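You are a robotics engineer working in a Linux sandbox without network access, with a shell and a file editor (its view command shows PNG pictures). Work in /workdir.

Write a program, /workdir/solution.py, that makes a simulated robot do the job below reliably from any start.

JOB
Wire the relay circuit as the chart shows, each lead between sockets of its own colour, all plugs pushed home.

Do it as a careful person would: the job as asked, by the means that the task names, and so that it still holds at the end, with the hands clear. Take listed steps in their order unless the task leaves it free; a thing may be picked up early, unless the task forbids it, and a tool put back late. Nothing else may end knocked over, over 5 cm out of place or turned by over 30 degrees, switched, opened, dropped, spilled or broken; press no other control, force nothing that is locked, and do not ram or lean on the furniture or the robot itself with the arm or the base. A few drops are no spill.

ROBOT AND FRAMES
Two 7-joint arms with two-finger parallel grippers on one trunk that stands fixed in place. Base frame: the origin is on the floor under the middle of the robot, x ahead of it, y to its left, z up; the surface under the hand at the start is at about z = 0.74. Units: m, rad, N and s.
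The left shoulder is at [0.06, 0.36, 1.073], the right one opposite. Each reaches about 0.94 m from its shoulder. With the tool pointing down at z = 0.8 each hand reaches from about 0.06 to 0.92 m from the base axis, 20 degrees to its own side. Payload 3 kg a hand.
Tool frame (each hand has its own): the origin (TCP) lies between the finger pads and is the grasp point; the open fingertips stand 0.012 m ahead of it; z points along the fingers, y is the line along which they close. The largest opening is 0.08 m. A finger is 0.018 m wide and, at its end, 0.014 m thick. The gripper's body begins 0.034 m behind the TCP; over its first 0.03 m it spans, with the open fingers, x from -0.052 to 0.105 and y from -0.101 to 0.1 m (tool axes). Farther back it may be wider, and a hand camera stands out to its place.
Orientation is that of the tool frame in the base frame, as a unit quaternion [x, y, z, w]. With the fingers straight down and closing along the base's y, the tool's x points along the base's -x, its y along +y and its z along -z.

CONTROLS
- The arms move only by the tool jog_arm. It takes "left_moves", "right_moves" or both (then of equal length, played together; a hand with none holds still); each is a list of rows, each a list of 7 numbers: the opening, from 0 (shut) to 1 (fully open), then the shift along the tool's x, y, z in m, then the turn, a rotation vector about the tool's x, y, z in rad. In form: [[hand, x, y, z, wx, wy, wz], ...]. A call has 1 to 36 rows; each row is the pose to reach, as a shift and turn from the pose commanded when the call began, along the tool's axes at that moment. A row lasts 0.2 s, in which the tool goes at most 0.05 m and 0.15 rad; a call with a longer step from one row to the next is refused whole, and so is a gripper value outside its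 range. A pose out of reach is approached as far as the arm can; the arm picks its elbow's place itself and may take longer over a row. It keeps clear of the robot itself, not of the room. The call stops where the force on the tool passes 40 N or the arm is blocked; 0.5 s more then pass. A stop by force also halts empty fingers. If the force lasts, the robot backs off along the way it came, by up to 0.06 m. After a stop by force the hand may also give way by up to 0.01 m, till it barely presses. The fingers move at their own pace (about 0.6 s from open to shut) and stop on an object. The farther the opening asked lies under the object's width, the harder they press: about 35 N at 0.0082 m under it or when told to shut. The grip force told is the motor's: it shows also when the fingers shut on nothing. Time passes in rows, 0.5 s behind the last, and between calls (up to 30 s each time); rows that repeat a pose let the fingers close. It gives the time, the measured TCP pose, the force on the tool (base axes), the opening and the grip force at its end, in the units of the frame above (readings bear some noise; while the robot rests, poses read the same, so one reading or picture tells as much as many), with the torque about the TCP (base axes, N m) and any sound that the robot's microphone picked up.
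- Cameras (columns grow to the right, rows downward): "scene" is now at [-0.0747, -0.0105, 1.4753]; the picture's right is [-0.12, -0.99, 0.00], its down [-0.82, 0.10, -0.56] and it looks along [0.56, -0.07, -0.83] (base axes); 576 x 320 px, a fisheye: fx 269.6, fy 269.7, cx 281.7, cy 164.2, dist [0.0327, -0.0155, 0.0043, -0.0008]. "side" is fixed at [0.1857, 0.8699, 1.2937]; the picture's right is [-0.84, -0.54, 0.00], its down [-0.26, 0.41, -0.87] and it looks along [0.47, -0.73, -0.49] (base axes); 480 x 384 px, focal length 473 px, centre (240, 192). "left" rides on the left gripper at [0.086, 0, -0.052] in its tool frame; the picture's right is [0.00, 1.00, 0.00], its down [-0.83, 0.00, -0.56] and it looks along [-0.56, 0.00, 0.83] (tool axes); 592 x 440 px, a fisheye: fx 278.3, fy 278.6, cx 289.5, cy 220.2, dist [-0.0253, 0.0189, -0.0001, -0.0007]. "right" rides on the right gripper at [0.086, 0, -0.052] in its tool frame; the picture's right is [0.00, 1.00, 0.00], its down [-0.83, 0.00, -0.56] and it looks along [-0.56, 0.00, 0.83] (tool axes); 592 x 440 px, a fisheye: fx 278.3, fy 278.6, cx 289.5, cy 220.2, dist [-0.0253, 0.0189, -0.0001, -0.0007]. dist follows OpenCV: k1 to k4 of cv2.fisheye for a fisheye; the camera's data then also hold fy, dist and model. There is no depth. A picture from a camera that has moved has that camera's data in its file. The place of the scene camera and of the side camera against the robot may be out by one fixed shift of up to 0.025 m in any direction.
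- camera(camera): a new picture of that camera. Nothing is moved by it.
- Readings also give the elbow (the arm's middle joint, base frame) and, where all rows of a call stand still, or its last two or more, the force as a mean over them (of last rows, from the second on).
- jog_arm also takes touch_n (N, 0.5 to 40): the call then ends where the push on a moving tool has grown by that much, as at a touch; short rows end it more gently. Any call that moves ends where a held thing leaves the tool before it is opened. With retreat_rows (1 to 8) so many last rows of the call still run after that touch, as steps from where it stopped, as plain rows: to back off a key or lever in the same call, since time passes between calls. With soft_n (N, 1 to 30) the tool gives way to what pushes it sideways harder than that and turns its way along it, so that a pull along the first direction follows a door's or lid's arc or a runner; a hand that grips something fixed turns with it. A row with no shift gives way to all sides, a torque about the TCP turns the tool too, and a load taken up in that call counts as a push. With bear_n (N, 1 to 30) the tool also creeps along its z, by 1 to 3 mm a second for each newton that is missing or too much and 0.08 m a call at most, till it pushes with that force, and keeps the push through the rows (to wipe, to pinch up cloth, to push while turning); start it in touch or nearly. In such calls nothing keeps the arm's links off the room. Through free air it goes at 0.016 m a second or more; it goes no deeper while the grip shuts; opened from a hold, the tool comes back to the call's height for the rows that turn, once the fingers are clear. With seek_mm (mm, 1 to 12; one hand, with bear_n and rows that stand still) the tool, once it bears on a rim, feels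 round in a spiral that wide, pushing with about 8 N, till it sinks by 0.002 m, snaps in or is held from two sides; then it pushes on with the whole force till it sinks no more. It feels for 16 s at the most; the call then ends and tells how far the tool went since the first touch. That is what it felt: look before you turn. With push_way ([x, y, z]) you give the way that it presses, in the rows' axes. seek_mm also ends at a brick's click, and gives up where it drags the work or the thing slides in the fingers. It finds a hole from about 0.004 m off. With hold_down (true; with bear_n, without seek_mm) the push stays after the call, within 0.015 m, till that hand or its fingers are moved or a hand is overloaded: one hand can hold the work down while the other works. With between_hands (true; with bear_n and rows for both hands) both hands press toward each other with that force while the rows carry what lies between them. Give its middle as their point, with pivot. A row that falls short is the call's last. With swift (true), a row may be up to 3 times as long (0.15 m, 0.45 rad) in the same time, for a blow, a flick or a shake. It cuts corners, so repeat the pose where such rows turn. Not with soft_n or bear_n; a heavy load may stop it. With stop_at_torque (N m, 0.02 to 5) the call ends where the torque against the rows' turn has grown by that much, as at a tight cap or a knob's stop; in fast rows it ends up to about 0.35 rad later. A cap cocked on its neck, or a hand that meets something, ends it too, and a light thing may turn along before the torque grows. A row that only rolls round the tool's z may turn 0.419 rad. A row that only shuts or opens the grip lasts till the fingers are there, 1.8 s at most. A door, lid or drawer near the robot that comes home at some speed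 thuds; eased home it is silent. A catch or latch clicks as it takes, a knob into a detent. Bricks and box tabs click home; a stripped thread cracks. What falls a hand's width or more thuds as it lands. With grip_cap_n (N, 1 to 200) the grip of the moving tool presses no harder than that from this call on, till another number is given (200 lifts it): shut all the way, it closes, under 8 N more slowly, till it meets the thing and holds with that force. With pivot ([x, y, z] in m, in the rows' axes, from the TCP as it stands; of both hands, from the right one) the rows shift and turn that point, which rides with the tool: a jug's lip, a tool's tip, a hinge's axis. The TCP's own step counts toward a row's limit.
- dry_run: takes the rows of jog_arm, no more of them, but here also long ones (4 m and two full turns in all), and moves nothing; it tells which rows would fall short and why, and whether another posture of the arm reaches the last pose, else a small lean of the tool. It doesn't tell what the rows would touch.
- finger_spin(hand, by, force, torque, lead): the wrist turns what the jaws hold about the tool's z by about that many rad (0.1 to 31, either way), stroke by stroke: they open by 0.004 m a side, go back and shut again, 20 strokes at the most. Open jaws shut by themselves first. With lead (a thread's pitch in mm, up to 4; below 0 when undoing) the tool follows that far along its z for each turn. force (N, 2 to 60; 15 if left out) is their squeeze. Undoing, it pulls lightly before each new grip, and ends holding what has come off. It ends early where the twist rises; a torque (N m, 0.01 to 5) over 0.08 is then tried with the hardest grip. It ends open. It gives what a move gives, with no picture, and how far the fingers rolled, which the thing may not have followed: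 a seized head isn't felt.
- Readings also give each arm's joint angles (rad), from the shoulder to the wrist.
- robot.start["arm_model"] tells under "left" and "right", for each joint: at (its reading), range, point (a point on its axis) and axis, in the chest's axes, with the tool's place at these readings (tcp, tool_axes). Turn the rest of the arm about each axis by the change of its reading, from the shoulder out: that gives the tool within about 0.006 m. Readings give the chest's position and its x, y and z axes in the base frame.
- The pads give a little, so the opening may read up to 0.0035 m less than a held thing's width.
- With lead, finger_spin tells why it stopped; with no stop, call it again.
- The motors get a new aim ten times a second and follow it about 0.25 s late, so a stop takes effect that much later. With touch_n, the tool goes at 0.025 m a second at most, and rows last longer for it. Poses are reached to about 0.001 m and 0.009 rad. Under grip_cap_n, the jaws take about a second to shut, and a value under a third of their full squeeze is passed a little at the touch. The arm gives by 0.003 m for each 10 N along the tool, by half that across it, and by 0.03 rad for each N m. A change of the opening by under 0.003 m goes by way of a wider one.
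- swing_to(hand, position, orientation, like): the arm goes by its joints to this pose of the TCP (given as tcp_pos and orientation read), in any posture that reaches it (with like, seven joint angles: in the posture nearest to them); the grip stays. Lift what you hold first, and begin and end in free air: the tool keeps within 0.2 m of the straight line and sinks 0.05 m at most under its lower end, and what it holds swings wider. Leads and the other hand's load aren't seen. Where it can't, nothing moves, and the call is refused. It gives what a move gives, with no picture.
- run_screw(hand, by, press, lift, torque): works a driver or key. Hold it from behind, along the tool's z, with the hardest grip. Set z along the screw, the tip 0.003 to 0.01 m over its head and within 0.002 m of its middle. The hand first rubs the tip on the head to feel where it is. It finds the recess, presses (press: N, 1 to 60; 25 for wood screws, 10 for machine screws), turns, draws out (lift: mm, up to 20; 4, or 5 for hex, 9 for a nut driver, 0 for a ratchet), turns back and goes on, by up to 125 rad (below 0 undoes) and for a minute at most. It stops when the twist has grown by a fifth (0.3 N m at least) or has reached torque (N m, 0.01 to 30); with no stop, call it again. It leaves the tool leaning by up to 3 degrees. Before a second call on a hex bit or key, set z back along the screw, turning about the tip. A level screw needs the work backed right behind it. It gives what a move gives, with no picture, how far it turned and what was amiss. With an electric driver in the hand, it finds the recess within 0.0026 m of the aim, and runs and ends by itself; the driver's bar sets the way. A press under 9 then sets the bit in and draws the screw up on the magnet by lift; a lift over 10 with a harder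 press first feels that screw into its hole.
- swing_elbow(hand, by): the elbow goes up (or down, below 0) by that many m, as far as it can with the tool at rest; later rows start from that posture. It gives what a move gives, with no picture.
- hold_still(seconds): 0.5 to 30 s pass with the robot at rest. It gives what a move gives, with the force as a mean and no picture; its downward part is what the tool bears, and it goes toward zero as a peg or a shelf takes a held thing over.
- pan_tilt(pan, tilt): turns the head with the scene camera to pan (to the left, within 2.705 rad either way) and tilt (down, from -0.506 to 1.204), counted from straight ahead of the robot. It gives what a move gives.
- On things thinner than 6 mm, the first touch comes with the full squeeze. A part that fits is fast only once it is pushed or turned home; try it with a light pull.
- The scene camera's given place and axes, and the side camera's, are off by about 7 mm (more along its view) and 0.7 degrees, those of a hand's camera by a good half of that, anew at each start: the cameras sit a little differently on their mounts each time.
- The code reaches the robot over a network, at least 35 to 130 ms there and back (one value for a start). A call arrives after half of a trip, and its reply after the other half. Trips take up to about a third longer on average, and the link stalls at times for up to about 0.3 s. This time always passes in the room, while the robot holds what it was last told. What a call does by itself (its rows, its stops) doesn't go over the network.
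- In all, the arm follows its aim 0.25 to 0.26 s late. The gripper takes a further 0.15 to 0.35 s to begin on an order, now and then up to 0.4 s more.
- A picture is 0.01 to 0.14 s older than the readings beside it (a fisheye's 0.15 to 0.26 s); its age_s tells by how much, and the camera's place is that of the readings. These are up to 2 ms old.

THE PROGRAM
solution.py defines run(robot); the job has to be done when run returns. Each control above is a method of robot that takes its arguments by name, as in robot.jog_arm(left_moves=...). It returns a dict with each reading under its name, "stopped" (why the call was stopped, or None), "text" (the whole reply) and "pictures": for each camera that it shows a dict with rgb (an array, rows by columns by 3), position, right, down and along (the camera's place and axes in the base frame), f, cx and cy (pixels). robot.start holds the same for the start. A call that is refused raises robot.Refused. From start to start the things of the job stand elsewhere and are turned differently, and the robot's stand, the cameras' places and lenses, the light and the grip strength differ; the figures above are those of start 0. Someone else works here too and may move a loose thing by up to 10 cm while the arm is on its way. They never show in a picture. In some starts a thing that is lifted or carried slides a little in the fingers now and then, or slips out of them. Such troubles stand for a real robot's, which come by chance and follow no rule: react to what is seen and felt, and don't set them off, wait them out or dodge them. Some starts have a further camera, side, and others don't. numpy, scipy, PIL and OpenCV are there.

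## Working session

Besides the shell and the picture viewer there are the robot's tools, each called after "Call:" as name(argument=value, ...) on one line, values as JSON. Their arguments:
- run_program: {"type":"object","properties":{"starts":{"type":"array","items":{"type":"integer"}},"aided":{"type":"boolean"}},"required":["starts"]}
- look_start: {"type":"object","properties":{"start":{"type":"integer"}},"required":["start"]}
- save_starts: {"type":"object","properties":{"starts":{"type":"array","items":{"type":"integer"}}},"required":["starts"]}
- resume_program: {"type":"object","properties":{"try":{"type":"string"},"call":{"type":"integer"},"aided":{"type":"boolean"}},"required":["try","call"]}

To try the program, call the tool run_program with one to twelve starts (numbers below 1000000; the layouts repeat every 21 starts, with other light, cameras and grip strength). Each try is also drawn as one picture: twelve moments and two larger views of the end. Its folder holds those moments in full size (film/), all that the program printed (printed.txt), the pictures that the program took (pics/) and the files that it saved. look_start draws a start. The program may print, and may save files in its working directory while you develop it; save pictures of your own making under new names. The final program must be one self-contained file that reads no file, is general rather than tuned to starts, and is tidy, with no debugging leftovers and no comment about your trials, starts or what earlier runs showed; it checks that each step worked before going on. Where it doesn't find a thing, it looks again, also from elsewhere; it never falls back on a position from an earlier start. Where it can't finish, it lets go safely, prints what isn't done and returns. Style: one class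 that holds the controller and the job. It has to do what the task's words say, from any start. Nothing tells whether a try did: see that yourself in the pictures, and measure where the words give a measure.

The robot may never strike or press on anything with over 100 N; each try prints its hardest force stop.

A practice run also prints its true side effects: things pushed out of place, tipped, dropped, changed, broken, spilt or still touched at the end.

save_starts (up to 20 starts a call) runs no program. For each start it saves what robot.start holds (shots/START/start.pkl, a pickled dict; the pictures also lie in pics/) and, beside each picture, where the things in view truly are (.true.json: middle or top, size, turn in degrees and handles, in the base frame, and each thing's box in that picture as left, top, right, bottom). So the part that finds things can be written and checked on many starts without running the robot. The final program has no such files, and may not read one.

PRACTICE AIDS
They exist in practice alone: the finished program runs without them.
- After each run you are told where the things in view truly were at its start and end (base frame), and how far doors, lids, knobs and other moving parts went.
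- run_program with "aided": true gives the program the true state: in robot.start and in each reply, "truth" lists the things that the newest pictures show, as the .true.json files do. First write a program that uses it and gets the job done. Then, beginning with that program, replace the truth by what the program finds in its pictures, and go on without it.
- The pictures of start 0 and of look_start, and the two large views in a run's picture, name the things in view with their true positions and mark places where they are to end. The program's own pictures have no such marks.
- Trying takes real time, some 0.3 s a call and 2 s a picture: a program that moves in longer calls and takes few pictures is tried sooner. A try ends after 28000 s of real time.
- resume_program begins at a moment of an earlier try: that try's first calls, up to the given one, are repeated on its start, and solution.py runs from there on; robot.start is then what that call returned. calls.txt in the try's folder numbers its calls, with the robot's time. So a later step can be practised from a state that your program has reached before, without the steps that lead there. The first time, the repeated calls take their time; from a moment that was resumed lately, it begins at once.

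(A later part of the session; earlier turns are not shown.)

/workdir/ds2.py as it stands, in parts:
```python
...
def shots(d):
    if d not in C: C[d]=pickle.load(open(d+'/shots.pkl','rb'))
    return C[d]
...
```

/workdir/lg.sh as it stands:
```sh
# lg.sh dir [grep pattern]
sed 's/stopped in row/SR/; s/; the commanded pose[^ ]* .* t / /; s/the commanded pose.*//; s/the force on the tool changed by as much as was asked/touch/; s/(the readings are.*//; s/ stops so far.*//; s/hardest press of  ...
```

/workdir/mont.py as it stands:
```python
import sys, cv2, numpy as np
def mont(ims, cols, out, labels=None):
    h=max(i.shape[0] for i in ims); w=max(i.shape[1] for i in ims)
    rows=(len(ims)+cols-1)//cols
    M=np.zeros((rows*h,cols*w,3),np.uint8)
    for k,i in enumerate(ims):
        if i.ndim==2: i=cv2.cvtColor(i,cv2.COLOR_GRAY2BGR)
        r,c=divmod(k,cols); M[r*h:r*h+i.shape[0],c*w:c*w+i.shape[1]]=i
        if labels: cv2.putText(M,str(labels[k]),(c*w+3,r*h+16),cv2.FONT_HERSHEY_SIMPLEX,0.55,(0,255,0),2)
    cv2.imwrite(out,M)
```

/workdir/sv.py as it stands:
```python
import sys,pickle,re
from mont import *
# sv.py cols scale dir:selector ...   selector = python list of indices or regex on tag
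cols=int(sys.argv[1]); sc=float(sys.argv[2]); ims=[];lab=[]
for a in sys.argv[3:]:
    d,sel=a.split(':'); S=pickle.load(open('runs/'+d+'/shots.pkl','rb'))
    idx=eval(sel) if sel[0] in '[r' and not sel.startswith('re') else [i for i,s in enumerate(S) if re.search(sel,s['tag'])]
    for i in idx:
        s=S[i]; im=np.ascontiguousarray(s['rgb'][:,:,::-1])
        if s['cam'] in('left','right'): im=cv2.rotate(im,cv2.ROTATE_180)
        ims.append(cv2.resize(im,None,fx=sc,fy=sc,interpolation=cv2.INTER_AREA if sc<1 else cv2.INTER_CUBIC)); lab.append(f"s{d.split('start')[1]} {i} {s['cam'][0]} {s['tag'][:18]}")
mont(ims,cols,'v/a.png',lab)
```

```bash
cd /workdir && sh lg.sh runs/011_start1 . 230 | sed -n 20,110p
```

```text
   [20] look_from t=33.6 L7 [0.4286, 0.2607, 1.0347] F[-0.47, -0.77, 0.53] op79.9 elb0.31 q[-0.3, -0.3, 0.5, 0.2, 1.4] R7 [0.4243, -0.2225, 1.0254] F[-0.12, 0.86, -0.51] op79.9 elb-0.33 q[-0.1, -0.2, 0.4, 0.2, 1.3]  
   [21] shot 8 left look_from/stage
   [22] shot 9 right look_from/stage
   [23] look_from t=35.8 L7 [0.573, 0.3799, 1.0211] F[0.48, 0.51, 0.03] op79.9 elb0.37 q[-0.4, 0.1, 0.4, -0.0, 1.2] R7 [0.5719, -0.3396, 1.0218] F[0.34, -0.32, -0.17] op79.9 elb-0.36 q[-0.2, 0.1, 0.2, -0.0, 1.2]  
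   [24] shot 10 left look_from/stage
   [25] shot 11 right look_from/stage
   [26] swing t=38.8 R2 [0.5202, -0.3797, 1.0412] F[0.8, -0.4, -0.6] op79.9 elb-0.35 q[-0.2, -0.1, 0.2, 0.0, 1.3]  
   [27] look_closely t=41.6 L11 [0.5333, 0.2331, 0.8217] F[0.27, 0.04, -0.58] op50.3 elb0.37 q[-0.2, 0.3, 0.4, -0.4, 0.4]  
   [28] shot 12 left look_closely/take
   [29] pick t=43.5 L3 [0.5308, 0.2341, 0.7772] F[-0.8, -0.1, 0.4] op26.2 elb0.37 q[-0.2, 0.5, 0.3, -0.5, 0.3]  
   [30] lower t=45.6 L8 [0.5299, 0.2329, 0.7533] F[-0.2, 0.2, -0.6] op26.2 elb0.36 q[-0.1, 0.5, 0.3, -0.5, 0.3]  
   [31] grip t=46.8 L1 [0.5299, 0.2329, 0.7533] F[-0.26, -0.16, 0.34] op12.0 elb0.36 q[-0.1, 0.5, 0.3, -0.5, 0.3]  
   [32] pick t=47.9 L3 [0.531, 0.2335, 0.8137] F[0.3, 0.4, 0.7] op12.0 elb0.37 q[-0.2, 0.4, 0.4, -0.4, 0.4]  
   [33] lay_out t=50.7 L11 [0.5325, 0.2333, 1.2184] F[-0.3, -0.1, -0.4] op11.9 elb0.33 q[-0.3, -0.0, 0.5, 0.0, 1.8]  
   [34] lay_out t=54.6 L17 [0.27, 0.4816, 1.2274] F[-0.28, 0.01, -0.26] op11.9 elb0.3 q[-0.6, -0.6, 0.1, -0.0, 2.1]  
   [35] shot 13 scene park/connect
   [36] lay_out t=56.2 L5 [0.2698, 0.4818, 1.1669] F[0.05, 0.25, -0.7] op11.9 elb0.3 q[-0.6, -0.6, 0.0, -0.0, 2.0]  
   [37] set_down t=60.3 L17 [0.376, 0.3801, 0.779] F[0.4, -0.2, -0.9] op11.9 elb0.4 q[-0.4, 0.2, 0.3, -0.1, 0.4]  
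   [38] lower t=62.3 L7 [0.3768, 0.3796, 0.7573] F[0.0, 1.1, 0.8] op11.9 elb0.41 q[-0.4, 0.3, 0.3, -0.1, 0.4]  
   [39] grip t=63.5 L1 [0.377, 0.3797, 0.7562] F[-0.11, 0.09, 0.63] op20.7 elb0.4 q[-0.4, 0.3, 0.3, -0.1, 0.4]  
   [40] set_down t=64.4 L2 [0.3788, 0.3768, 0.8058] F[-0.3, 0.7, -1.5] op20.7 elb0.38 q[-0.4, 0.1, 0.3, 0.0, 0.5]  
   [41] swing t=66.7 L9 [0.5188, 0.4233, 1.0419] F[-0.6, -0.3, -0.5] op20.7 elb0.36 q[-0.4, -0.1, 0.3, -0.0, 1.3]  
   [42] look_from t=68.7 L7 [0.4244, 0.2637, 1.0296] F[-0.65, -0.7, 0.0] op20.7 elb0.32 q[-0.3, -0.3, 0.5, 0.2, 1.3] R7 [0.4275, -0.2207, 1.0314] F[-0.31, 0.71, -0.1] op79.9 elb-0.33 q[-0.1, -0.2, 0.4, 0.2, 1.3]  
   [43] shot 14 left look_from/stage
   [44] shot 15 right look_from/stage
   [45] look_from t=70.8 L7 [0.5762, 0.3768, 1.0252] F[0.66, 0.09, 0.2] op20.7 elb0.37 q[-0.4, 0.1, 0.4, -0.0, 1.2] R7 [0.5716, -0.3349, 1.0219] F[0.86, -0.06, -0.08] op79.9 elb-0.36 q[-0.2, 0.1, 0.3, -0.0, 1.2]  
   [46] shot 16 left look_from/stage
   [47] shot 17 right look_from/stage
RELAY 11 to SUPPLY 24V b: no plug of the lead can be gripped
   [48] swing t=74.3 L2 [0.5184, 0.4203, 1.0384] F[1.1, -0.7, 0.4] op20.7 elb0.36 q[-0.4, -0.1, 0.3, -0.0, 1.3]  
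   [49] swing t=75.2 R2 [0.5187, -0.3829, 1.0448] F[-0.8, -1.2, -0.3] op79.9 elb-0.36 q[-0.3, -0.1, 0.2, 0.0, 1.3]  
   [50] look_from t=77.2 L7 [0.4265, 0.262, 1.0288] F[-0.2, -0.55, 0.1] op20.7 elb0.32 q[-0.3, -0.3, 0.5, 0.2, 1.3] R7 [0.4238, -0.2155, 1.0293] F[-0.26, 0.83, -0.33] op79.9 elb-0.33 q[-0.1, -0.2, 0.4, 0.2, 1.3]  
   [51] shot 18 left look_from/stage
   [52] shot 19 right look_from/stage
   [53] look_from t=79.3 L7 [0.5693, 0.3787, 1.0229] F[0.55, 0.29, -0.09] op20.7 elb0.37 q[-0.4, 0.0, 0.4, -0.0, 1.2] R7 [0.5748, -0.3398, 1.021] F[0.68, -0.34, 0.35] op79.9 elb-0.36 q[-0.2, 0.1, 0.3, -0.0, 1.2]  
   [54] shot 20 left look_from/stage
   [55] shot 21 right look_from/stage
RELAY 11 to SUPPLY 24V b: no plug of the lead can be gripped
   [56] swing t=82.3 L2 [0.5196, 0.419, 1.04] F[0.8, -0.1, 0.4] op20.7 elb0.36 q[-0.5, -0.1, 0.3, -0.0, 1.3]  
   [57] swing t=83.2 R2 [0.5185, -0.3801, 1.039] F[-0.9, -0.2, -0.6] op79.9 elb-0.36 q[-0.3, -0.1, 0.2, 0.0, 1.3]  
   [58] swing t=84.6 L0 [0.5198, 0.4204, 1.0404] F[-0.3, 1.1, 0.2] op20.7 elb0.37 q[-0.3, -0.1, 0.1, -0.0, 1.3]  
   [59] look_from t=86.6 L7 [0.4279, 0.2612, 1.0304] F[-0.36, -0.07, 0.22] op20.7 elb0.34 q[-0.1, -0.3, 0.3, 0.1, 1.3] R7 [0.4274, -0.2213, 1.0315] F[-0.15, 0.64, -0.06] op79.9 elb-0.33 q[-0.1, -0.2, 0.4, 0.2, 1.3]  
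   [60] shot 22 left look_from/stage
   [61] shot 23 right look_from/stage
   [62] look_from t=88.7 L7 [0.5718, 0.3834, 1.02] F[0.54, 0.57, -0.32] op20.7 elb0.37 q[-0.2, 0.1, 0.2, -0.0, 1.2] R7 [0.5709, -0.3375, 1.0212] F[0.43, -0.36, -0.06] op79.9 elb-0.36 q[-0.2, 0.1, 0.3, -0.0, 1.2]  
   [63] shot 24 left look_from/stage
   [64] shot 25 right look_from/stage
   [65] swing t=92.0 L2 [0.5196, 0.4194, 1.0409] F[-0.8, 0.0, -0.5] op20.7 elb0.37 q[-0.2, -0.1, 0.1, -0.0, 1.3]  
   [66] look_closely t=94.6 R10 [0.5492, -0.2036, 0.8271] F[0.26, -0.05, -0.53] op49.7 elb-0.34 q[-0.1, 0.3, 0.3, 0.3, 0.3]  
   [67] shot 26 right look_closely/take
RELAY 11 to SUPPLY 24V b: a plug can't be gripped where it was seen
   [68] swing t=97.9 R9 [0.5197, -0.3807, 1.0433] F[0.0, 0.3, 0.1] op49.7 elb-0.36 q[-0.2, -0.1, 0.2, 0.0, 1.3]  
   [69] look_from t=99.8 L7 [0.4247, 0.2605, 1.0326] F[-0.34, -0.75, 0.04] op20.7 elb0.33 q[-0.1, -0.3, 0.3, 0.1, 1.3] R7 [0.4259, -0.2155, 1.0315] F[-0.46, 0.54, 0.06] op49.7 elb-0.33 q[-0.1, -0.2, 0.4, 0.2, 1.3]  
   [70] shot 27 left look_from/stage
   [71] shot 28 right look_from/stage
   [72] look_from t=102.0 L7 [0.5733, 0.3775, 1.0234] F[0.75, 0.37, 0.1] op20.7 elb0.36 q[-0.2, 0.1, 0.2, -0.0, 1.2] R7 [0.5702, -0.3425, 1.0186] F[0.58, -0.43, -0.13] op49.7 elb-0.36 q[-0.2, 0.1, 0.3, -0.0, 1.2]  
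   [73] shot 29 left look_from/stage
   [74] shot 30 right look_from/stage
RELAY 11 to SUPPLY 24V b: no plug of the lead can be gripped
   [75] swing t=106.3 L2 [0.5215, 0.421, 1.0369] F[-0.1, 0.5, -0.6] op20.7 elb0.37 q[-0.2, -0.1, 0.1, -0.0, 1.3]  
   [76] swing t=107.2 R2 [0.5189, -0.3797, 1.0401] F[0.8, 0.2, 0.3] op49.7 elb-0.36 q[-0.3, -0.1, 0.2, 0.0, 1.3]  
   [77] look_from t=110.0 L7 [0.4251, 0.261, 1.0325] F[-0.34, -0.34, 0.3] op20.7 elb0.33 q[-0.1, -0.3, 0.3, 0.2, 1.3] R7 [0.4254, -0.2203, 1.0305] F[-0.08, 0.34, 0.01] op49.7 elb-0.33 q[-0.1, -0.2, 0.4, 0.2, 1.3]  
   [78] shot 31 left look_from/stage
   [79] shot 32 right look_from/stage
   [80] look_from t=112.1 L7 [0.5713, 0.3838, 1.0237] F[0.62, 0.59, 0.12] op20.7 elb0.37 q[-0.2, 0.1, 0.2, -0.0, 1.2] R7 [0.571, -0.3379, 1.0273] F[0.25, -0.2, 0.11] op49.7 elb-0.36 q[-0.2, 0.1, 0.3, -0.0, 1.2]  
   [81] shot 33 left look_from/stage
   [82] shot 34 right look_from/stage
RELAY 11 to SUPPLY 24V b: no plug of the lead can be gripped
   [83] swing t=115.3 L2 [0.5167, 0.4197, 1.0396] F[0.6, 0.5, 0.2] op20.7 elb0.36 q[-0.3, -0.1, 0.2, -0.0, 1.3]  
   [84] swing t=116.2 R2 [0.5211, -0.3807, 1.0386] F[0.5, 0.2, 0.5] op49.7 elb-0.36 q[-0.3, -0.1, 0.2, 0.0, 1.3]  
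   [85] look_from t=118.2 L7 [0.4312, 0.2585, 1.0313] F[-0.21, -0.56, -0.07] op20.7 elb0.33 q[-0.1, -0.2, 0.3, 0.1, 1.3] R7 [0.4246, -0.2186, 1.0285] F[-0.61, 0.88, -0.24] op49.7 elb-0.32 q[-0.1, -0.2, 0.4, 0.2, 1.3]  
   [86] shot 35 left look_from/stage
   [87] shot 36 right look_from/stage
   [88] look_from t=120.3 L7 [0.5725, 0.3798, 1.022] F[0.53, 0.45, -0.38] op20.7 elb0.37 q[-0.2, 0.1, 0.2, -0.0, 1.2] R7 [0.5734, -0.3425, 1.0242] F[0.36, -0.7, -0.2] op49.7 elb-0.36 q[-0.3, 0.1, 0.3, -0.0, 1.2]  
   [89] shot 37 left look_from/stage
   [90] shot 38 right look_from/stage
RELAY 11 to SUPPLY 24V b: no plug of the lead can be gripped
   [91] swing t=123.6 L2 [0.5201, 0.4188, 1.0384] F[-0.3, -0.2, -0.5] op20.7 elb0.36 q[-0.3, -0.1, 0.1, -0.0, 1.3]  
   [92] swing t=124.6 R2 [0.5215, -0.3789, 1.0401] F[0.2, -0.2, -0.6] op49.7 elb-0.36 q[-0.3, -0.1, 0.3, 0.0, 1.3]  
   [93] look_from t=126.5 L7 [0.4233, 0.2642, 1.0318] F[-0.23, -0.34, 0.14] op20.7 elb0.33 q[-0.1, -0.3, 0.3, 0.2, 1.3] R7 [0.4249, -0.2173, 1.0327] F[-0.26, 0.62, -0.45] op49.7 elb-0.33 q[-0.1, -0.2, 0.4, 0.2, 1.3]  
   [94] shot 39 left look_from/stage
   [95] shot 40 right look_from/stage
   [96] look_from t=128.6 L7 [0.5733, 0.3798, 1.0197] F[0.68, 0.54, 0.06] op20.7 elb0.37 q[-0.3, 0.1, 0.2, -0.0, 1.2] R7 [0.5678, -0.3386, 1.0219] F[0.89, -0.24, 0.0] op49.7 elb-0.36 q[-0.2, 0.0, 0.3, -0.0, 1.2]  
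   [97] shot 41 left look_from/stage
   [98] shot 42 right look_from/stage
RELAY 11 to SUPPLY 24V b: no plug of the lead can be gripped
   [99] swing t=131.7 L2 [0.5211, 0.4211, 1.0407] F[0.2, 0.5, -0.1] op20.7 elb0.36 q[-0.3, -0.1, 0.2, -0.0, 1.3]  
   [100] swing t=132.7 R2 [0.5229, -0.3799, 1.0386] F[0.5, 0.5, -0.5] op49.7 elb-0.36 q[-0.3, -0.1, 0.2, 0.0, 1.3]  
   [101] look_from t=134.6 L7 [0.4247, 0.2619, 1.0327] F[-0.46, -0.13, 0.14] op20.7 elb0.33 q[-0.1, -0.3, 0.3, 0.2, 1.3] R7 [0.4247, -0.2185, 1.0325] F[-0.57, 0.22, -0.4] op49.7 elb-0.32 q[-0.2, -0.2, 0.5, 0.2, 1.3]  
   [102] shot 43 left look_from/stage
   [103] shot 44 right look_from/stage
```

View /workdir/runs/011_start1/film.png

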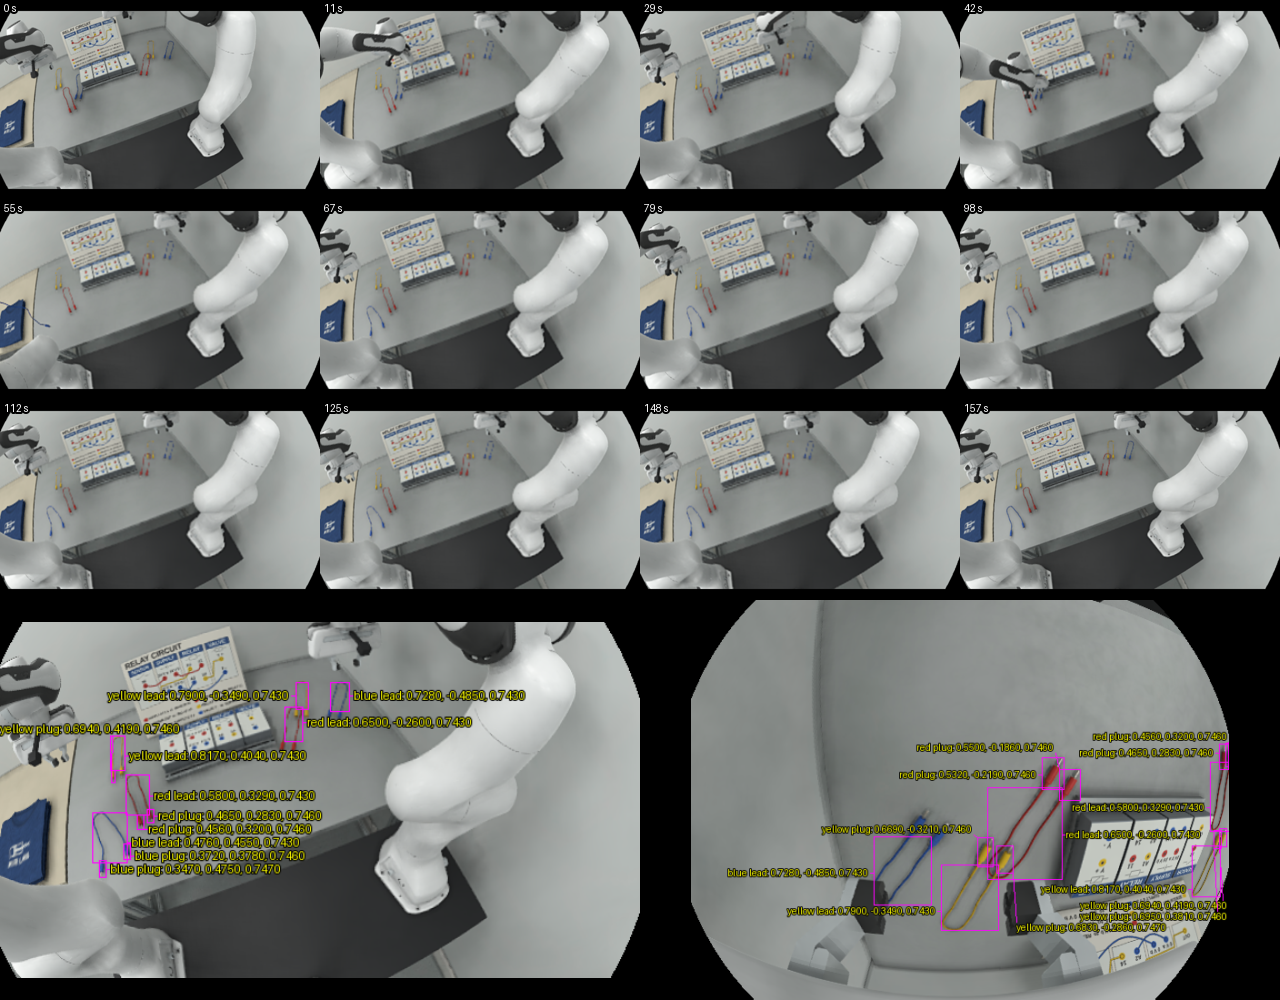

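```bash
cd /workdir && sh lg.sh runs/011_start2 "FIT|DEPTH|CONN| to .*:|push_home|sweep|shot.*measure_grip" 200 | awk '/CONNECTED \(.VALVE Y\+/{f=1} f' | cut -c1-210 | head -90
```

```text
CONNECTED ('VALVE Y+', 'RELAY 14')
   [377] shot 89 right measure_grip/connect
FIT [ 0.0117 -0.      0.0228] 44.601221744652186 27
   [380] push_home t=699.0 R2 [0.6135, -0.1212, 0.8439] F[0.2, 0.2, -0.1] op11.8 elb-0.45 q[-0.6, 0.8, 1.1, -2.2, 0.8]  
   [384] push_home t=706.2 R3 [0.6124, -0.1208, 0.8237] F[-0.13, -0.35, 5.04] op11.8 elb-0.46 q[-0.6, 0.9, 1.0, -2.3, 0.9] SR 3: it sank and bears again, or is held from two sides snap the right tool 
DEPTH [-0.0004  0.0004 -0.0008] snap
VALVE Y- to SUPPLY 0V b: the right hand didn't get through: SR 8: the arm was blocked; 
VALVE Y- to SUPPLY 0V b: a plug can't be gripped where it was seen
   [420] shot 97 right measure_grip/connect
FIT [ 0.0118 -0.      0.023 ] 44.44847515503766 27
   [423] push_home t=776.4 R2 [0.6133, 0.0463, 0.8435] F[-0.1, -0.6, 0.0] op12.1 elb-0.26 q[0.3, 0.7, 0.5, -1.8, 0.6]  
   [426] push_home t=782.4 R3 [0.6126, 0.0464, 0.8239] F[0.86, -0.32, 6.26] op12.1 elb-0.29 q[0.1, 0.8, 0.7, -1.9, 0.8] SR 3: it sank and bears again, or is held from two sides snap the right tool wen
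DEPTH [-0.0001  0.0006 -0.0008] snap
CONNECTED ('VALVE Y-', 'SUPPLY 0V b')
   [472] shot 109 left measure_grip/connect
FIT [0.0108 0.     0.0233] 35.71840514391017 24
   [475] push_home t=865.6 L2 [0.6157, -0.0068, 0.8449] F[0.6, 0.3, -0.6] op12.2 elb0.13 q[1.3, 0.7, -0.7, -0.2, -0.0]  
   [478] push_home t=885.5 L3 [0.6142, -0.0062, 0.8281] F[0.04, 0.33, 7.89] op12.3 elb0.12 q[1.3, 0.8, -0.7, -0.2, -0.0]   the left tool went since the first touch:[-0.0018, -0.0004, -0.0042]
DEPTH [-0.0014 -0.      0.0028] None
   [483] shot 111 left measure_grip/connect
FIT [0.0102 0.     0.0235] 33.523623494624154 19
   [486] shot 113 left measure_grip/connect
FIT [0.0105 0.     0.0232] 33.874620401638786 22
   [490] sweep t=905.5 L22 [0.6185, -0.0041, 0.8415] F[0.5, -0.4, -0.4] op12.3 elb0.14 q[1.2, 0.7, -0.6, -0.2, 0.0] SR 7: touch; 
   [491] sweep t=906.2 L1 [0.6188, -0.0038, 0.8566] F[0.6, 0.0, -0.4] op12.3 elb0.14 q[1.2, 0.7, -0.7, -0.2, 0.1]  
   [492] push_home t=907.2 L2 [0.6156, -0.0061, 0.8449] F[0.3, 0.0, -0.2] op12.3 elb0.14 q[1.2, 0.7, -0.6, -0.2, 0.0]  
   [494] push_home t=911.0 L3 [0.6159, -0.0058, 0.8285] F[-1.24, 1.42, 5.59] op12.3 elb0.13 q[1.2, 0.8, -0.6, -0.2, 0.0] SR 3: it sank and bears again, or is held from two sides; 
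DEPTH [-0.0003  0.0004  0.0034] None
   [500] shot 115 left measure_grip/connect
FIT [0.0106 0.     0.0228] 35.31901999450225 22
   [504] sweep t=932.4 L22 [0.6056, -0.0052, 0.8421] F[-0.5, -0.6, 0.0] op12.3 elb0.13 q[1.3, 0.7, -0.7, -0.2, -0.0]  
   [505] sweep t=933.2 L1 [0.6058, -0.0057, 0.8572] F[0.0, -0.1, -0.4] op12.3 elb0.14 q[1.3, 0.7, -0.7, -0.2, 0.0]  
   [506] push_home t=934.1 L2 [0.616, -0.0058, 0.8447] F[-0.6, -0.7, 0.3] op12.3 elb0.13 q[1.2, 0.7, -0.7, -0.2, 0.0]  
   [507] push_home t=952.7 L3 [0.6131, -0.0059, 0.8272] F[0.31, 0.44, 7.77] op12.3 elb0.12 q[1.3, 0.8, -0.7, -0.2, -0.0]   the left tool went since the first touch:[-0.0019, 0.0001, -0.0046]
DEPTH [-0.0028  0.0003  0.0024] None
RELAY A2 to SUPPLY 0V a: the plug didn't go home in RELAY A2
   [550] shot 125 left measure_grip/connect
FIT [ 0.0106 -0.      0.0234] 43.907392992405725 26
   [553] push_home t=1033.9 L2 [0.6114, -0.0055, 0.8441] F[0.2, 0.2, 0.3] op11.9 elb0.09 q[1.5, 0.9, -0.9, -0.1, -0.1]  
   [555] push_home t=1038.2 L3 [0.6127, -0.006, 0.8275] F[-0.22, 1.38, 6.37] op11.9 elb0.08 q[1.5, 0.9, -0.9, -0.1, -0.2] SR 3: it sank and bears again, or is held from two sides; 
DEPTH [0.0009 0.0002 0.0033] None
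   [560] shot 127 left measure_grip/connect
FIT [0.0104 0.     0.0243] 42.11843207778037 18
   [563] shot 129 left measure_grip/connect
FIT [0.0112 0.     0.0236] 43.970075235460364 28
   [567] sweep t=1061.1 L22 [0.6035, -0.0062, 0.8425] F[0.1, 0.0, -0.9] op11.9 elb0.09 q[1.5, 0.9, -0.9, -0.0, -0.1]  
   [568] sweep t=1061.8 L1 [0.6031, -0.0063, 0.8582] F[-0.6, 0.2, -0.7] op11.9 elb0.09 q[1.5, 0.8, -0.9, -0.0, -0.1]  
   [569] push_home t=1062.8 L2 [0.6117, -0.0057, 0.8435] F[-0.5, -0.6, -0.2] op11.9 elb0.09 q[1.5, 0.9, -0.8, -0.0, -0.2]  
   [571] push_home t=1082.3 L3 [0.6131, -0.005, 0.8259] F[0.15, -0.13, 7.49] op11.9 elb0.08 q[1.4, 0.9, -0.8, 0.0, -0.2]   the left tool went since the first touch:[0.0002, 0.0006, -0.0047]
DEPTH [0.001  0.0012 0.0012] None
   [577] shot 131 left measure_grip/connect
FIT [ 0.0108 -0.      0.0218] 48.01948428334967 28
   [581] sweep t=1103.7 L22 [0.6023, -0.0069, 0.8384] F[-1.0, -0.2, 0.2] op11.9 elb0.07 q[1.6, 1.0, -0.9, 0.1, -0.2]  
   [582] sweep t=1104.5 L1 [0.6026, -0.0069, 0.8545] F[-0.5, -0.1, -0.7] op11.9 elb0.07 q[1.6, 0.9, -0.9, 0.1, -0.2]  
   [583] push_home t=1105.4 L2 [0.6112, -0.0069, 0.841] F[0.3, 0.8, -0.3] op11.9 elb0.07 q[1.5, 1.0, -0.9, 0.1, -0.2]  
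   [585] push_home t=1118.3 L3 [0.6131, -0.0049, 0.8246] F[-0.29, -0.13, 7.33] op11.9 elb0.07 q[1.5, 1.0, -0.9, 0.1, -0.2] SR 3: it sank and bears again, or is held from two sides; 
DEPTH [0.0017 0.0013 0.002 ] None
RELAY A2 to SUPPLY 0V a: the plug didn't go home in RELAY A2
RELAY A2 to SUPPLY 0V a: a plug can't be gripped where it was seen
   [657] shot 149 left measure_grip/connect
FIT [0.013  0.     0.0242] 30.976988882495522 20
   [660] shot 151 left measure_grip/connect
FIT [0.013  0.     0.0241] 30.58646877537505 13
   [663] shot 153 left measure_grip/connect
FIT [0.013  0.     0.0242] 31.341786685677494 24
   [667] push_home t=1262.8 L2 [0.6183, -0.0068, 0.8455] F[-0.2, 0.8, 0.1] op12.4 elb0.14 q[1.2, 0.7, -0.6, -0.1, 0.1]  
   [669] push_home t=1274.1 L3 [0.6184, -0.0047, 0.8304] F[0.53, 1.3, 7.21] op12.4 elb0.14 q[1.2, 0.7, -0.6, -0.1, 0.0] SR 3: it sank and bears again, or is held from two sides; 
DEPTH [-0.0005  0.0015  0.003 ] None
   [674] shot 155 left measure_grip/connect
FIT [ 0.0144 -0.      0.0229] 39.27089824158363 11
   [677] shot 157 left measure_grip/connect
FIT [ 0.0126 -0.      0.0237] 30.468815908706286 23
   [681] sweep t=1297.3 L22 [0.6099, -0.008, 0.8454] F[-0.2, -0.7, 0.0] op12.4 elb0.15 q[1.2, 0.7, -0.6, -0.1, 0.1]  
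   [682] sweep t=1298.1 L1 [0.6099, -0.0078, 0.8594] F[1.1, 0.5, -1.1] op12.4 elb0.15 q[1.2, 0.6, -0.6, -0.1, 0.1]  
   [683] push_home t=1299.0 L2 [0.6182, -0.0065, 0.847] F[-0.6, 0.3, 0.4] op12.4 elb0.15 q[1.2, 0.7, -0.6, -0.1, 0.1]  
   [687] push_home t=1319.6 L3 [0.6179, -0.0055, 0.8293] F[-0.17, 0.36, 7.64] op12.4 elb0.15 q[1.1, 0.7, -0.6, -0.1, 0.1]   the left tool went since the first touch:[-0.0017, 0.0001, -0.0046]
DEPTH [-0.0014  0.0007  0.0024] None
   [693] shot 159 left measure_grip/connect
FIT [0.0108 0.     0.0233] 26.39512601406015 20
   [696] shot 161 left measure_grip/connect
FIT [ 0.011  -0.      0.0234] 27.62033574401813 19
   [699] shot 163 left measure_grip/connect
FIT [0.013  0.     0.0224] 37.87263349963746 10
   [702] sweep t=1342.9 L22 [0.6067, -0.0019, 0.842] F[-0.3, 1.3, -0.6] op12.4 elb0.15 q[1.2, 0.7, -0.6, -0.2, 0.1] SR 11: touch; 
   [703] sweep t=1343.8 L1 [0.6064, -0.0017, 0.857] F[0.5, -0.1, 0.5] op12.4 elb0.15 q[1.2, 0.6, -0.6, -0.2, 0.1]  
   [704] push_home t=1344.7 L2 [0.6175, -0.0061, 0.8438] F[-0.2, 0.3, 0.0] op12.4 elb0.15 q[1.1, 0.7, -0.5, -0.2, 0.1]  
   [705] push_home t=1348.1 L3 [0.6178, -0.0059, 0.8306] F[-0.18, 1.7, 6.54] op12.4 elb0.15 q[1.1, 0.7, -0.5, -0.2, 0.1] SR 3: it sank and bears again, or is held from two sides; 
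DEPTH [0.0007 0.0003 0.005 ] None
RELAY A2 to SUPPLY 0V a: the plug didn't go home in RELAY A2
   [747] shot 173 left measure_grip/connect
```

```bash
cd /workdir && sh lg.sh runs/011_start2 "shot.*inspect" | head -20; python3 - <<'E'
import pickle
S=pickle.load(open('runs/011_start2/shots.pkl','rb'))
for i in range(96,125): print(i,S[i]['cam'],S[i]['tag'],end=' | ')
E
ls runs/011_start2 runs/011_start2/film; sh lg.sh runs/011_start6 "shot.*inspect"
```

```text
96 left look_from/plug_in | 97 right measure_grip/connect | 98 left look_from/wire | 99 left look_from/wire | 100 left look_from/stage | 101 right look_from/stage | 102 left look_from/stage | 103 right look_from/stage | 104 left look_closely/take | 105 scene stage/wire | 106 left look_from/take_head | 107 left look_closely/take_head | 108 right look_from/plug_in | 109 left measure_grip/connect | 110 right look_from/plug_in | 111 left measure_grip/connect | 112 right look_from/plug_in | 113 left measure_grip/connect | 114 right look_from/plug_in | 115 left measure_grip/connect | 116 left look_from/stage | 117 right look_from/stage | 118 left look_from/stage | 119 right look_from/stage | 120 left look_closely/take | 121 scene stage/wire | 122 left look_from/take_head | 123 left look_closely/take_head | 124 right look_from/plug_in | runs/011_start2:
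calls.txt
film
film.png
log.txt
pics
printed.txt
shots.pkl
solution.py

runs/011_start2/film:
00_0s.png
01_74s.png
02_155s.png
03_289s.png
04_528s.png
05_697s.png
06_994s.png
07_1344s.png
08_1644s.png
09_1811s.png
10_2085s.png
11_2305s.png
```

```bash
cd /workdir && sh lg.sh runs/011_start6 "shot.*(wire|lane|take_tail)" | awk '{printf "%s %s %s %s | ",$1,$3,$4,$5}' | cut -c1-1500; python3 sv.py 2 1.1 "011_start2:[98,99,109,122]"
```

```text
[3] 0 left look_from/wire | [5] 1 left look_from/wire | [7] 2 left look_from/wire | [9] 3 left look_from/wire | [12] 4 right look_from/wire | [14] 5 right look_from/wire | [16] 6 right look_from/wire | [18] 7 right look_from/wire | [20] 8 right look_from/wire | [22] 9 right look_from/wire | [61] 21 scene stage/wire | [92] 26 right look_from/take_tail | [94] 27 right look_closely/take_tail | [111] 30 right look_from/wire | [143] 41 scene stage/wire | [184] 51 scene stage/wire | [211] 56 right look_from/take_tail | [214] 57 left look_closely/take_tail | [233] 60 right look_from/wire | [250] 66 scene stage/wire | [284] 71 right look_from/take_tail | [286] 72 right look_closely/take_tail | [305] 75 right look_from/wire | [324] 81 scene stage/wire | [353] 86 right look_from/take_tail | [355] 87 right look_closely/take_tail | [372] 90 right look_from/wire | [390] 96 scene stage/wire | [418] 101 right look_from/take_tail | [420] 102 right look_closely/take_tail | [441] 105 right look_from/wire | [445] 106 right look_from/wire | [448] 107 right look_from/wire | [465] 113 scene stage/wire | [493] 118 right look_from/take_tail | [495] 119 right look_closely/take_tail | [545] 126 right look_from/take_tail | [547] 127 right look_closely/take_tail | [559] 128 right look_from/take_tail | [590] 135 scene stage/wire | [628] 142 right look_from/take_tail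 | [678] 154 scene stage/wire | [707] 159 right look_from/take_tail | [776] 177 scene stage/wire | [818] 184 right look_from/take_tail | [849
```

View /workdir/v/a.png

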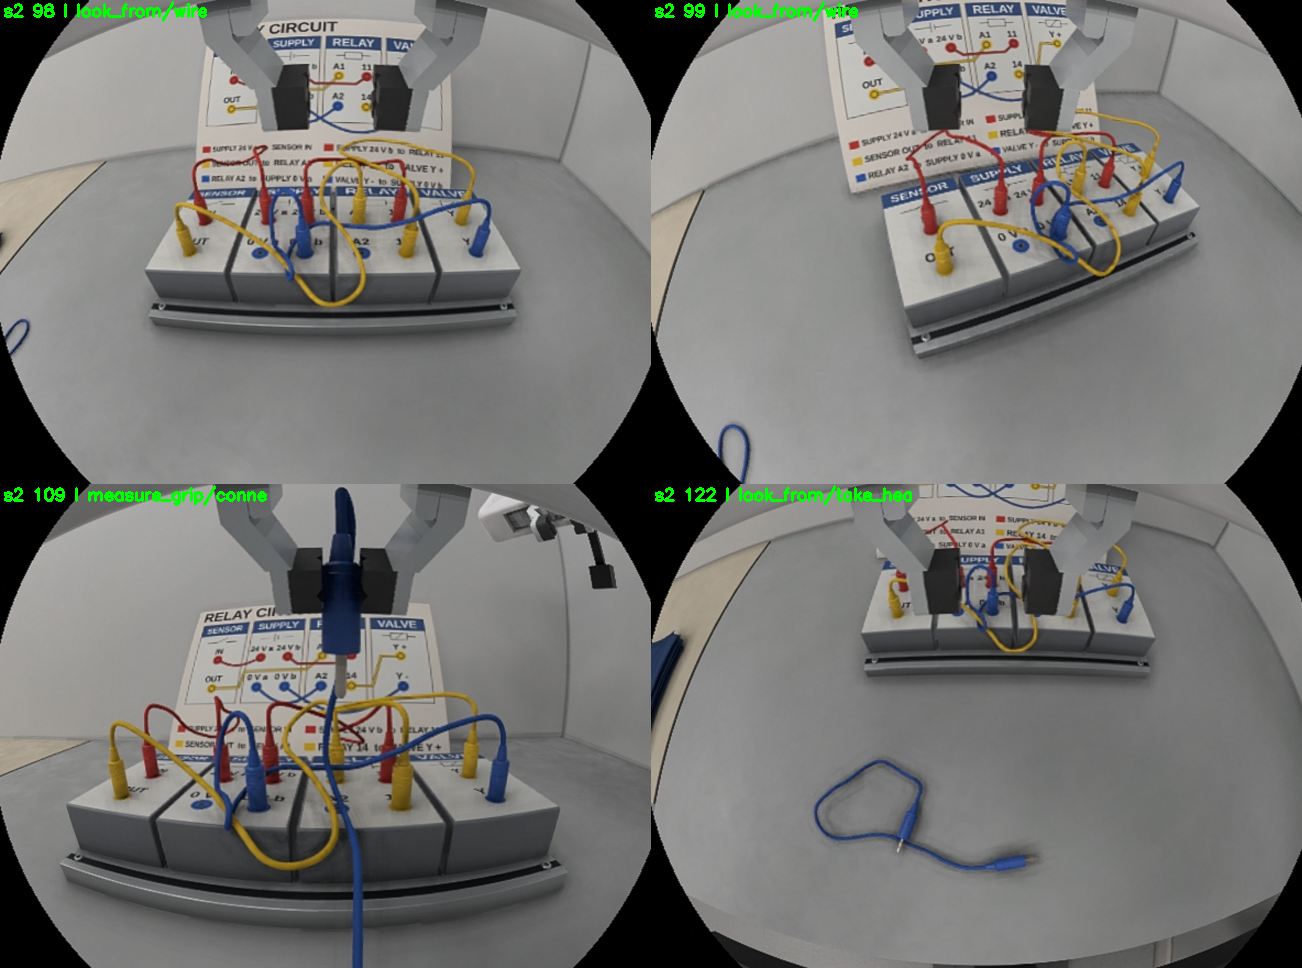

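```bash
cd /workdir && sh lg.sh runs/011_start6 "DEPTH|CONN| to .*:|sweep|unplug|draw_out" 130 | awk '/CONNECTED \(.VALVE Y-/{f=1} f' | head -32; python3 sv.py 3 0.9 "011_start6:[105,106,107,118,126,127,128,142,159]"
```

```text
CONNECTED ('VALVE Y-', 'SUPPLY 0V b')
DEPTH [ 0.0001  0.0005 -0.0002] snap
DEPTH [0.     0.0003 0.0034] None
   [516] sweep t=1013.5 R22 [0.6032, -0.0121, 0.8423] F[0.7, 0.3, -0.4] op12.0 elb-0.09 q[1.5, 0.9, -0.9, -0.1, -0.2]  
   [517] sweep t=1014.5 R1 [0.6037, -0.0114, 0.857] F[-0.9, 0.2, 0.4] op12.0 elb-0.09 q[1.5, 0.9, -0.9, -0.1, -0.2]  
DEPTH [0.0001 0.0003 0.0036] None
   [531] sweep t=1042.7 R22 [0.6019, -0.011, 0.8425] F[0.8, 0.0, -0.1] op12.0 elb-0.08 q[1.5, 0.9, -0.9, 0.0, -0.2]  
   [532] sweep t=1043.5 R1 [0.6023, -0.0114, 0.8566] F[0.1, 0.0, 0.0] op12.0 elb-0.09 q[1.5, 0.9, -0.9, 0.0, -0.2]  
DEPTH [0.0001 0.0021 0.0021] None
RELAY A2 to SUPPLY 0V a: the plug didn't go home in SUPPLY 0V a
   [561] unplug t=1112.6 R4 [0.5898, -0.1046, 0.87] F[-0.7, -0.3, 0.7] op26.1 elb-0.3 q[0.3, 0.4, 0.1, -1.5, 0.2]  
   [562] unplug t=1114.4 R6 [0.6183, -0.106, 0.8269] F[-1.2, -0.1, 1.7] op25.9 elb-0.29 q[0.3, 0.5, 0.1, -1.6, 0.2]  
   [564] unplug t=1118.4 R9 [0.6194, -0.1068, 0.8513] F[0.4, 0.0, 0.6] op12.2 elb-0.3 q[0.2, 0.5, 0.1, -1.5, 0.2]  pop
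   [567] shot 129 scene unplug/connect
RELAY A2 to SUPPLY 0V a: the lead's free plug couldn't be had
DEPTH [0.0003 0.0003 0.0035] None
   [620] sweep t=1236.7 R22 [0.605, -0.1059, 0.8424] F[-0.3, -0.6, 0.2] op12.5 elb-0.15 q[1.2, 0.7, -0.7, -0.1, -0.3]  
   [621] sweep t=1237.5 R1 [0.6047, -0.1057, 0.8575] F[-0.3, 0.9, 0.5] op12.5 elb-0.16 q[1.2, 0.6, -0.8, -0.1, -0.2]  
DEPTH [ 0.0002  0.0002 -0.0002] snap
   [630] unplug t=1260.8 R4 [0.5828, -0.1066, 0.8645] F[0.7, 0.3, -0.3] op26.2 elb-0.32 q[0.0, 0.4, 0.4, -1.8, 0.4]  
   [631] unplug t=1262.8 R6 [0.6154, -0.1059, 0.8237] F[-0.2, 1.0, 0.1] op26.1 elb-0.35 q[-0.1, 0.6, 0.5, -2.0, 0.5]  
   [633] unplug t=1266.7 R9 [0.6152, -0.1061, 0.8498] F[0.1, 0.1, 0.2] op12.2 elb-0.35 q[-0.1, 0.5, 0.6, -1.9, 0.4]  pop
   [636] shot 143 scene unplug/connect
RELAY A2 to SUPPLY 0V a: the lead's free plug couldn't be had
RELAY A2 to SUPPLY 0V a: the fingers met something above the bench
DEPTH [0.0011 0.0002 0.    ] snap
   [709] unplug t=1414.9 R4 [0.5813, -0.1068, 0.8626] F[-0.1, 0.6, 0.4] op26.1 elb-0.14 q[1.4, 0.7, -0.9, -0.2, -0.3]  
   [710] unplug t=1416.7 R6 [0.6156, -0.105, 0.8241] F[-0.2, -0.3, -0.2] op26.1 elb-0.14 q[1.2, 0.8, -0.8, -0.2, -0.3]  
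   [713] unplug t=1421.2 R9 [0.6158, -0.1062, 0.8503] F[0.1, -0.5, -0.3] op12.2 elb-0.15 q[1.2, 0.7, -0.8, -0.2, -0.3]  pop
   [716] shot 160 scene unplug/connect
RELAY A2 to SUPPLY 0V a: the lead's free plug couldn't be had
RELAY A2 to SUPPLY 0V a: a plug slipped out of the left hand
```

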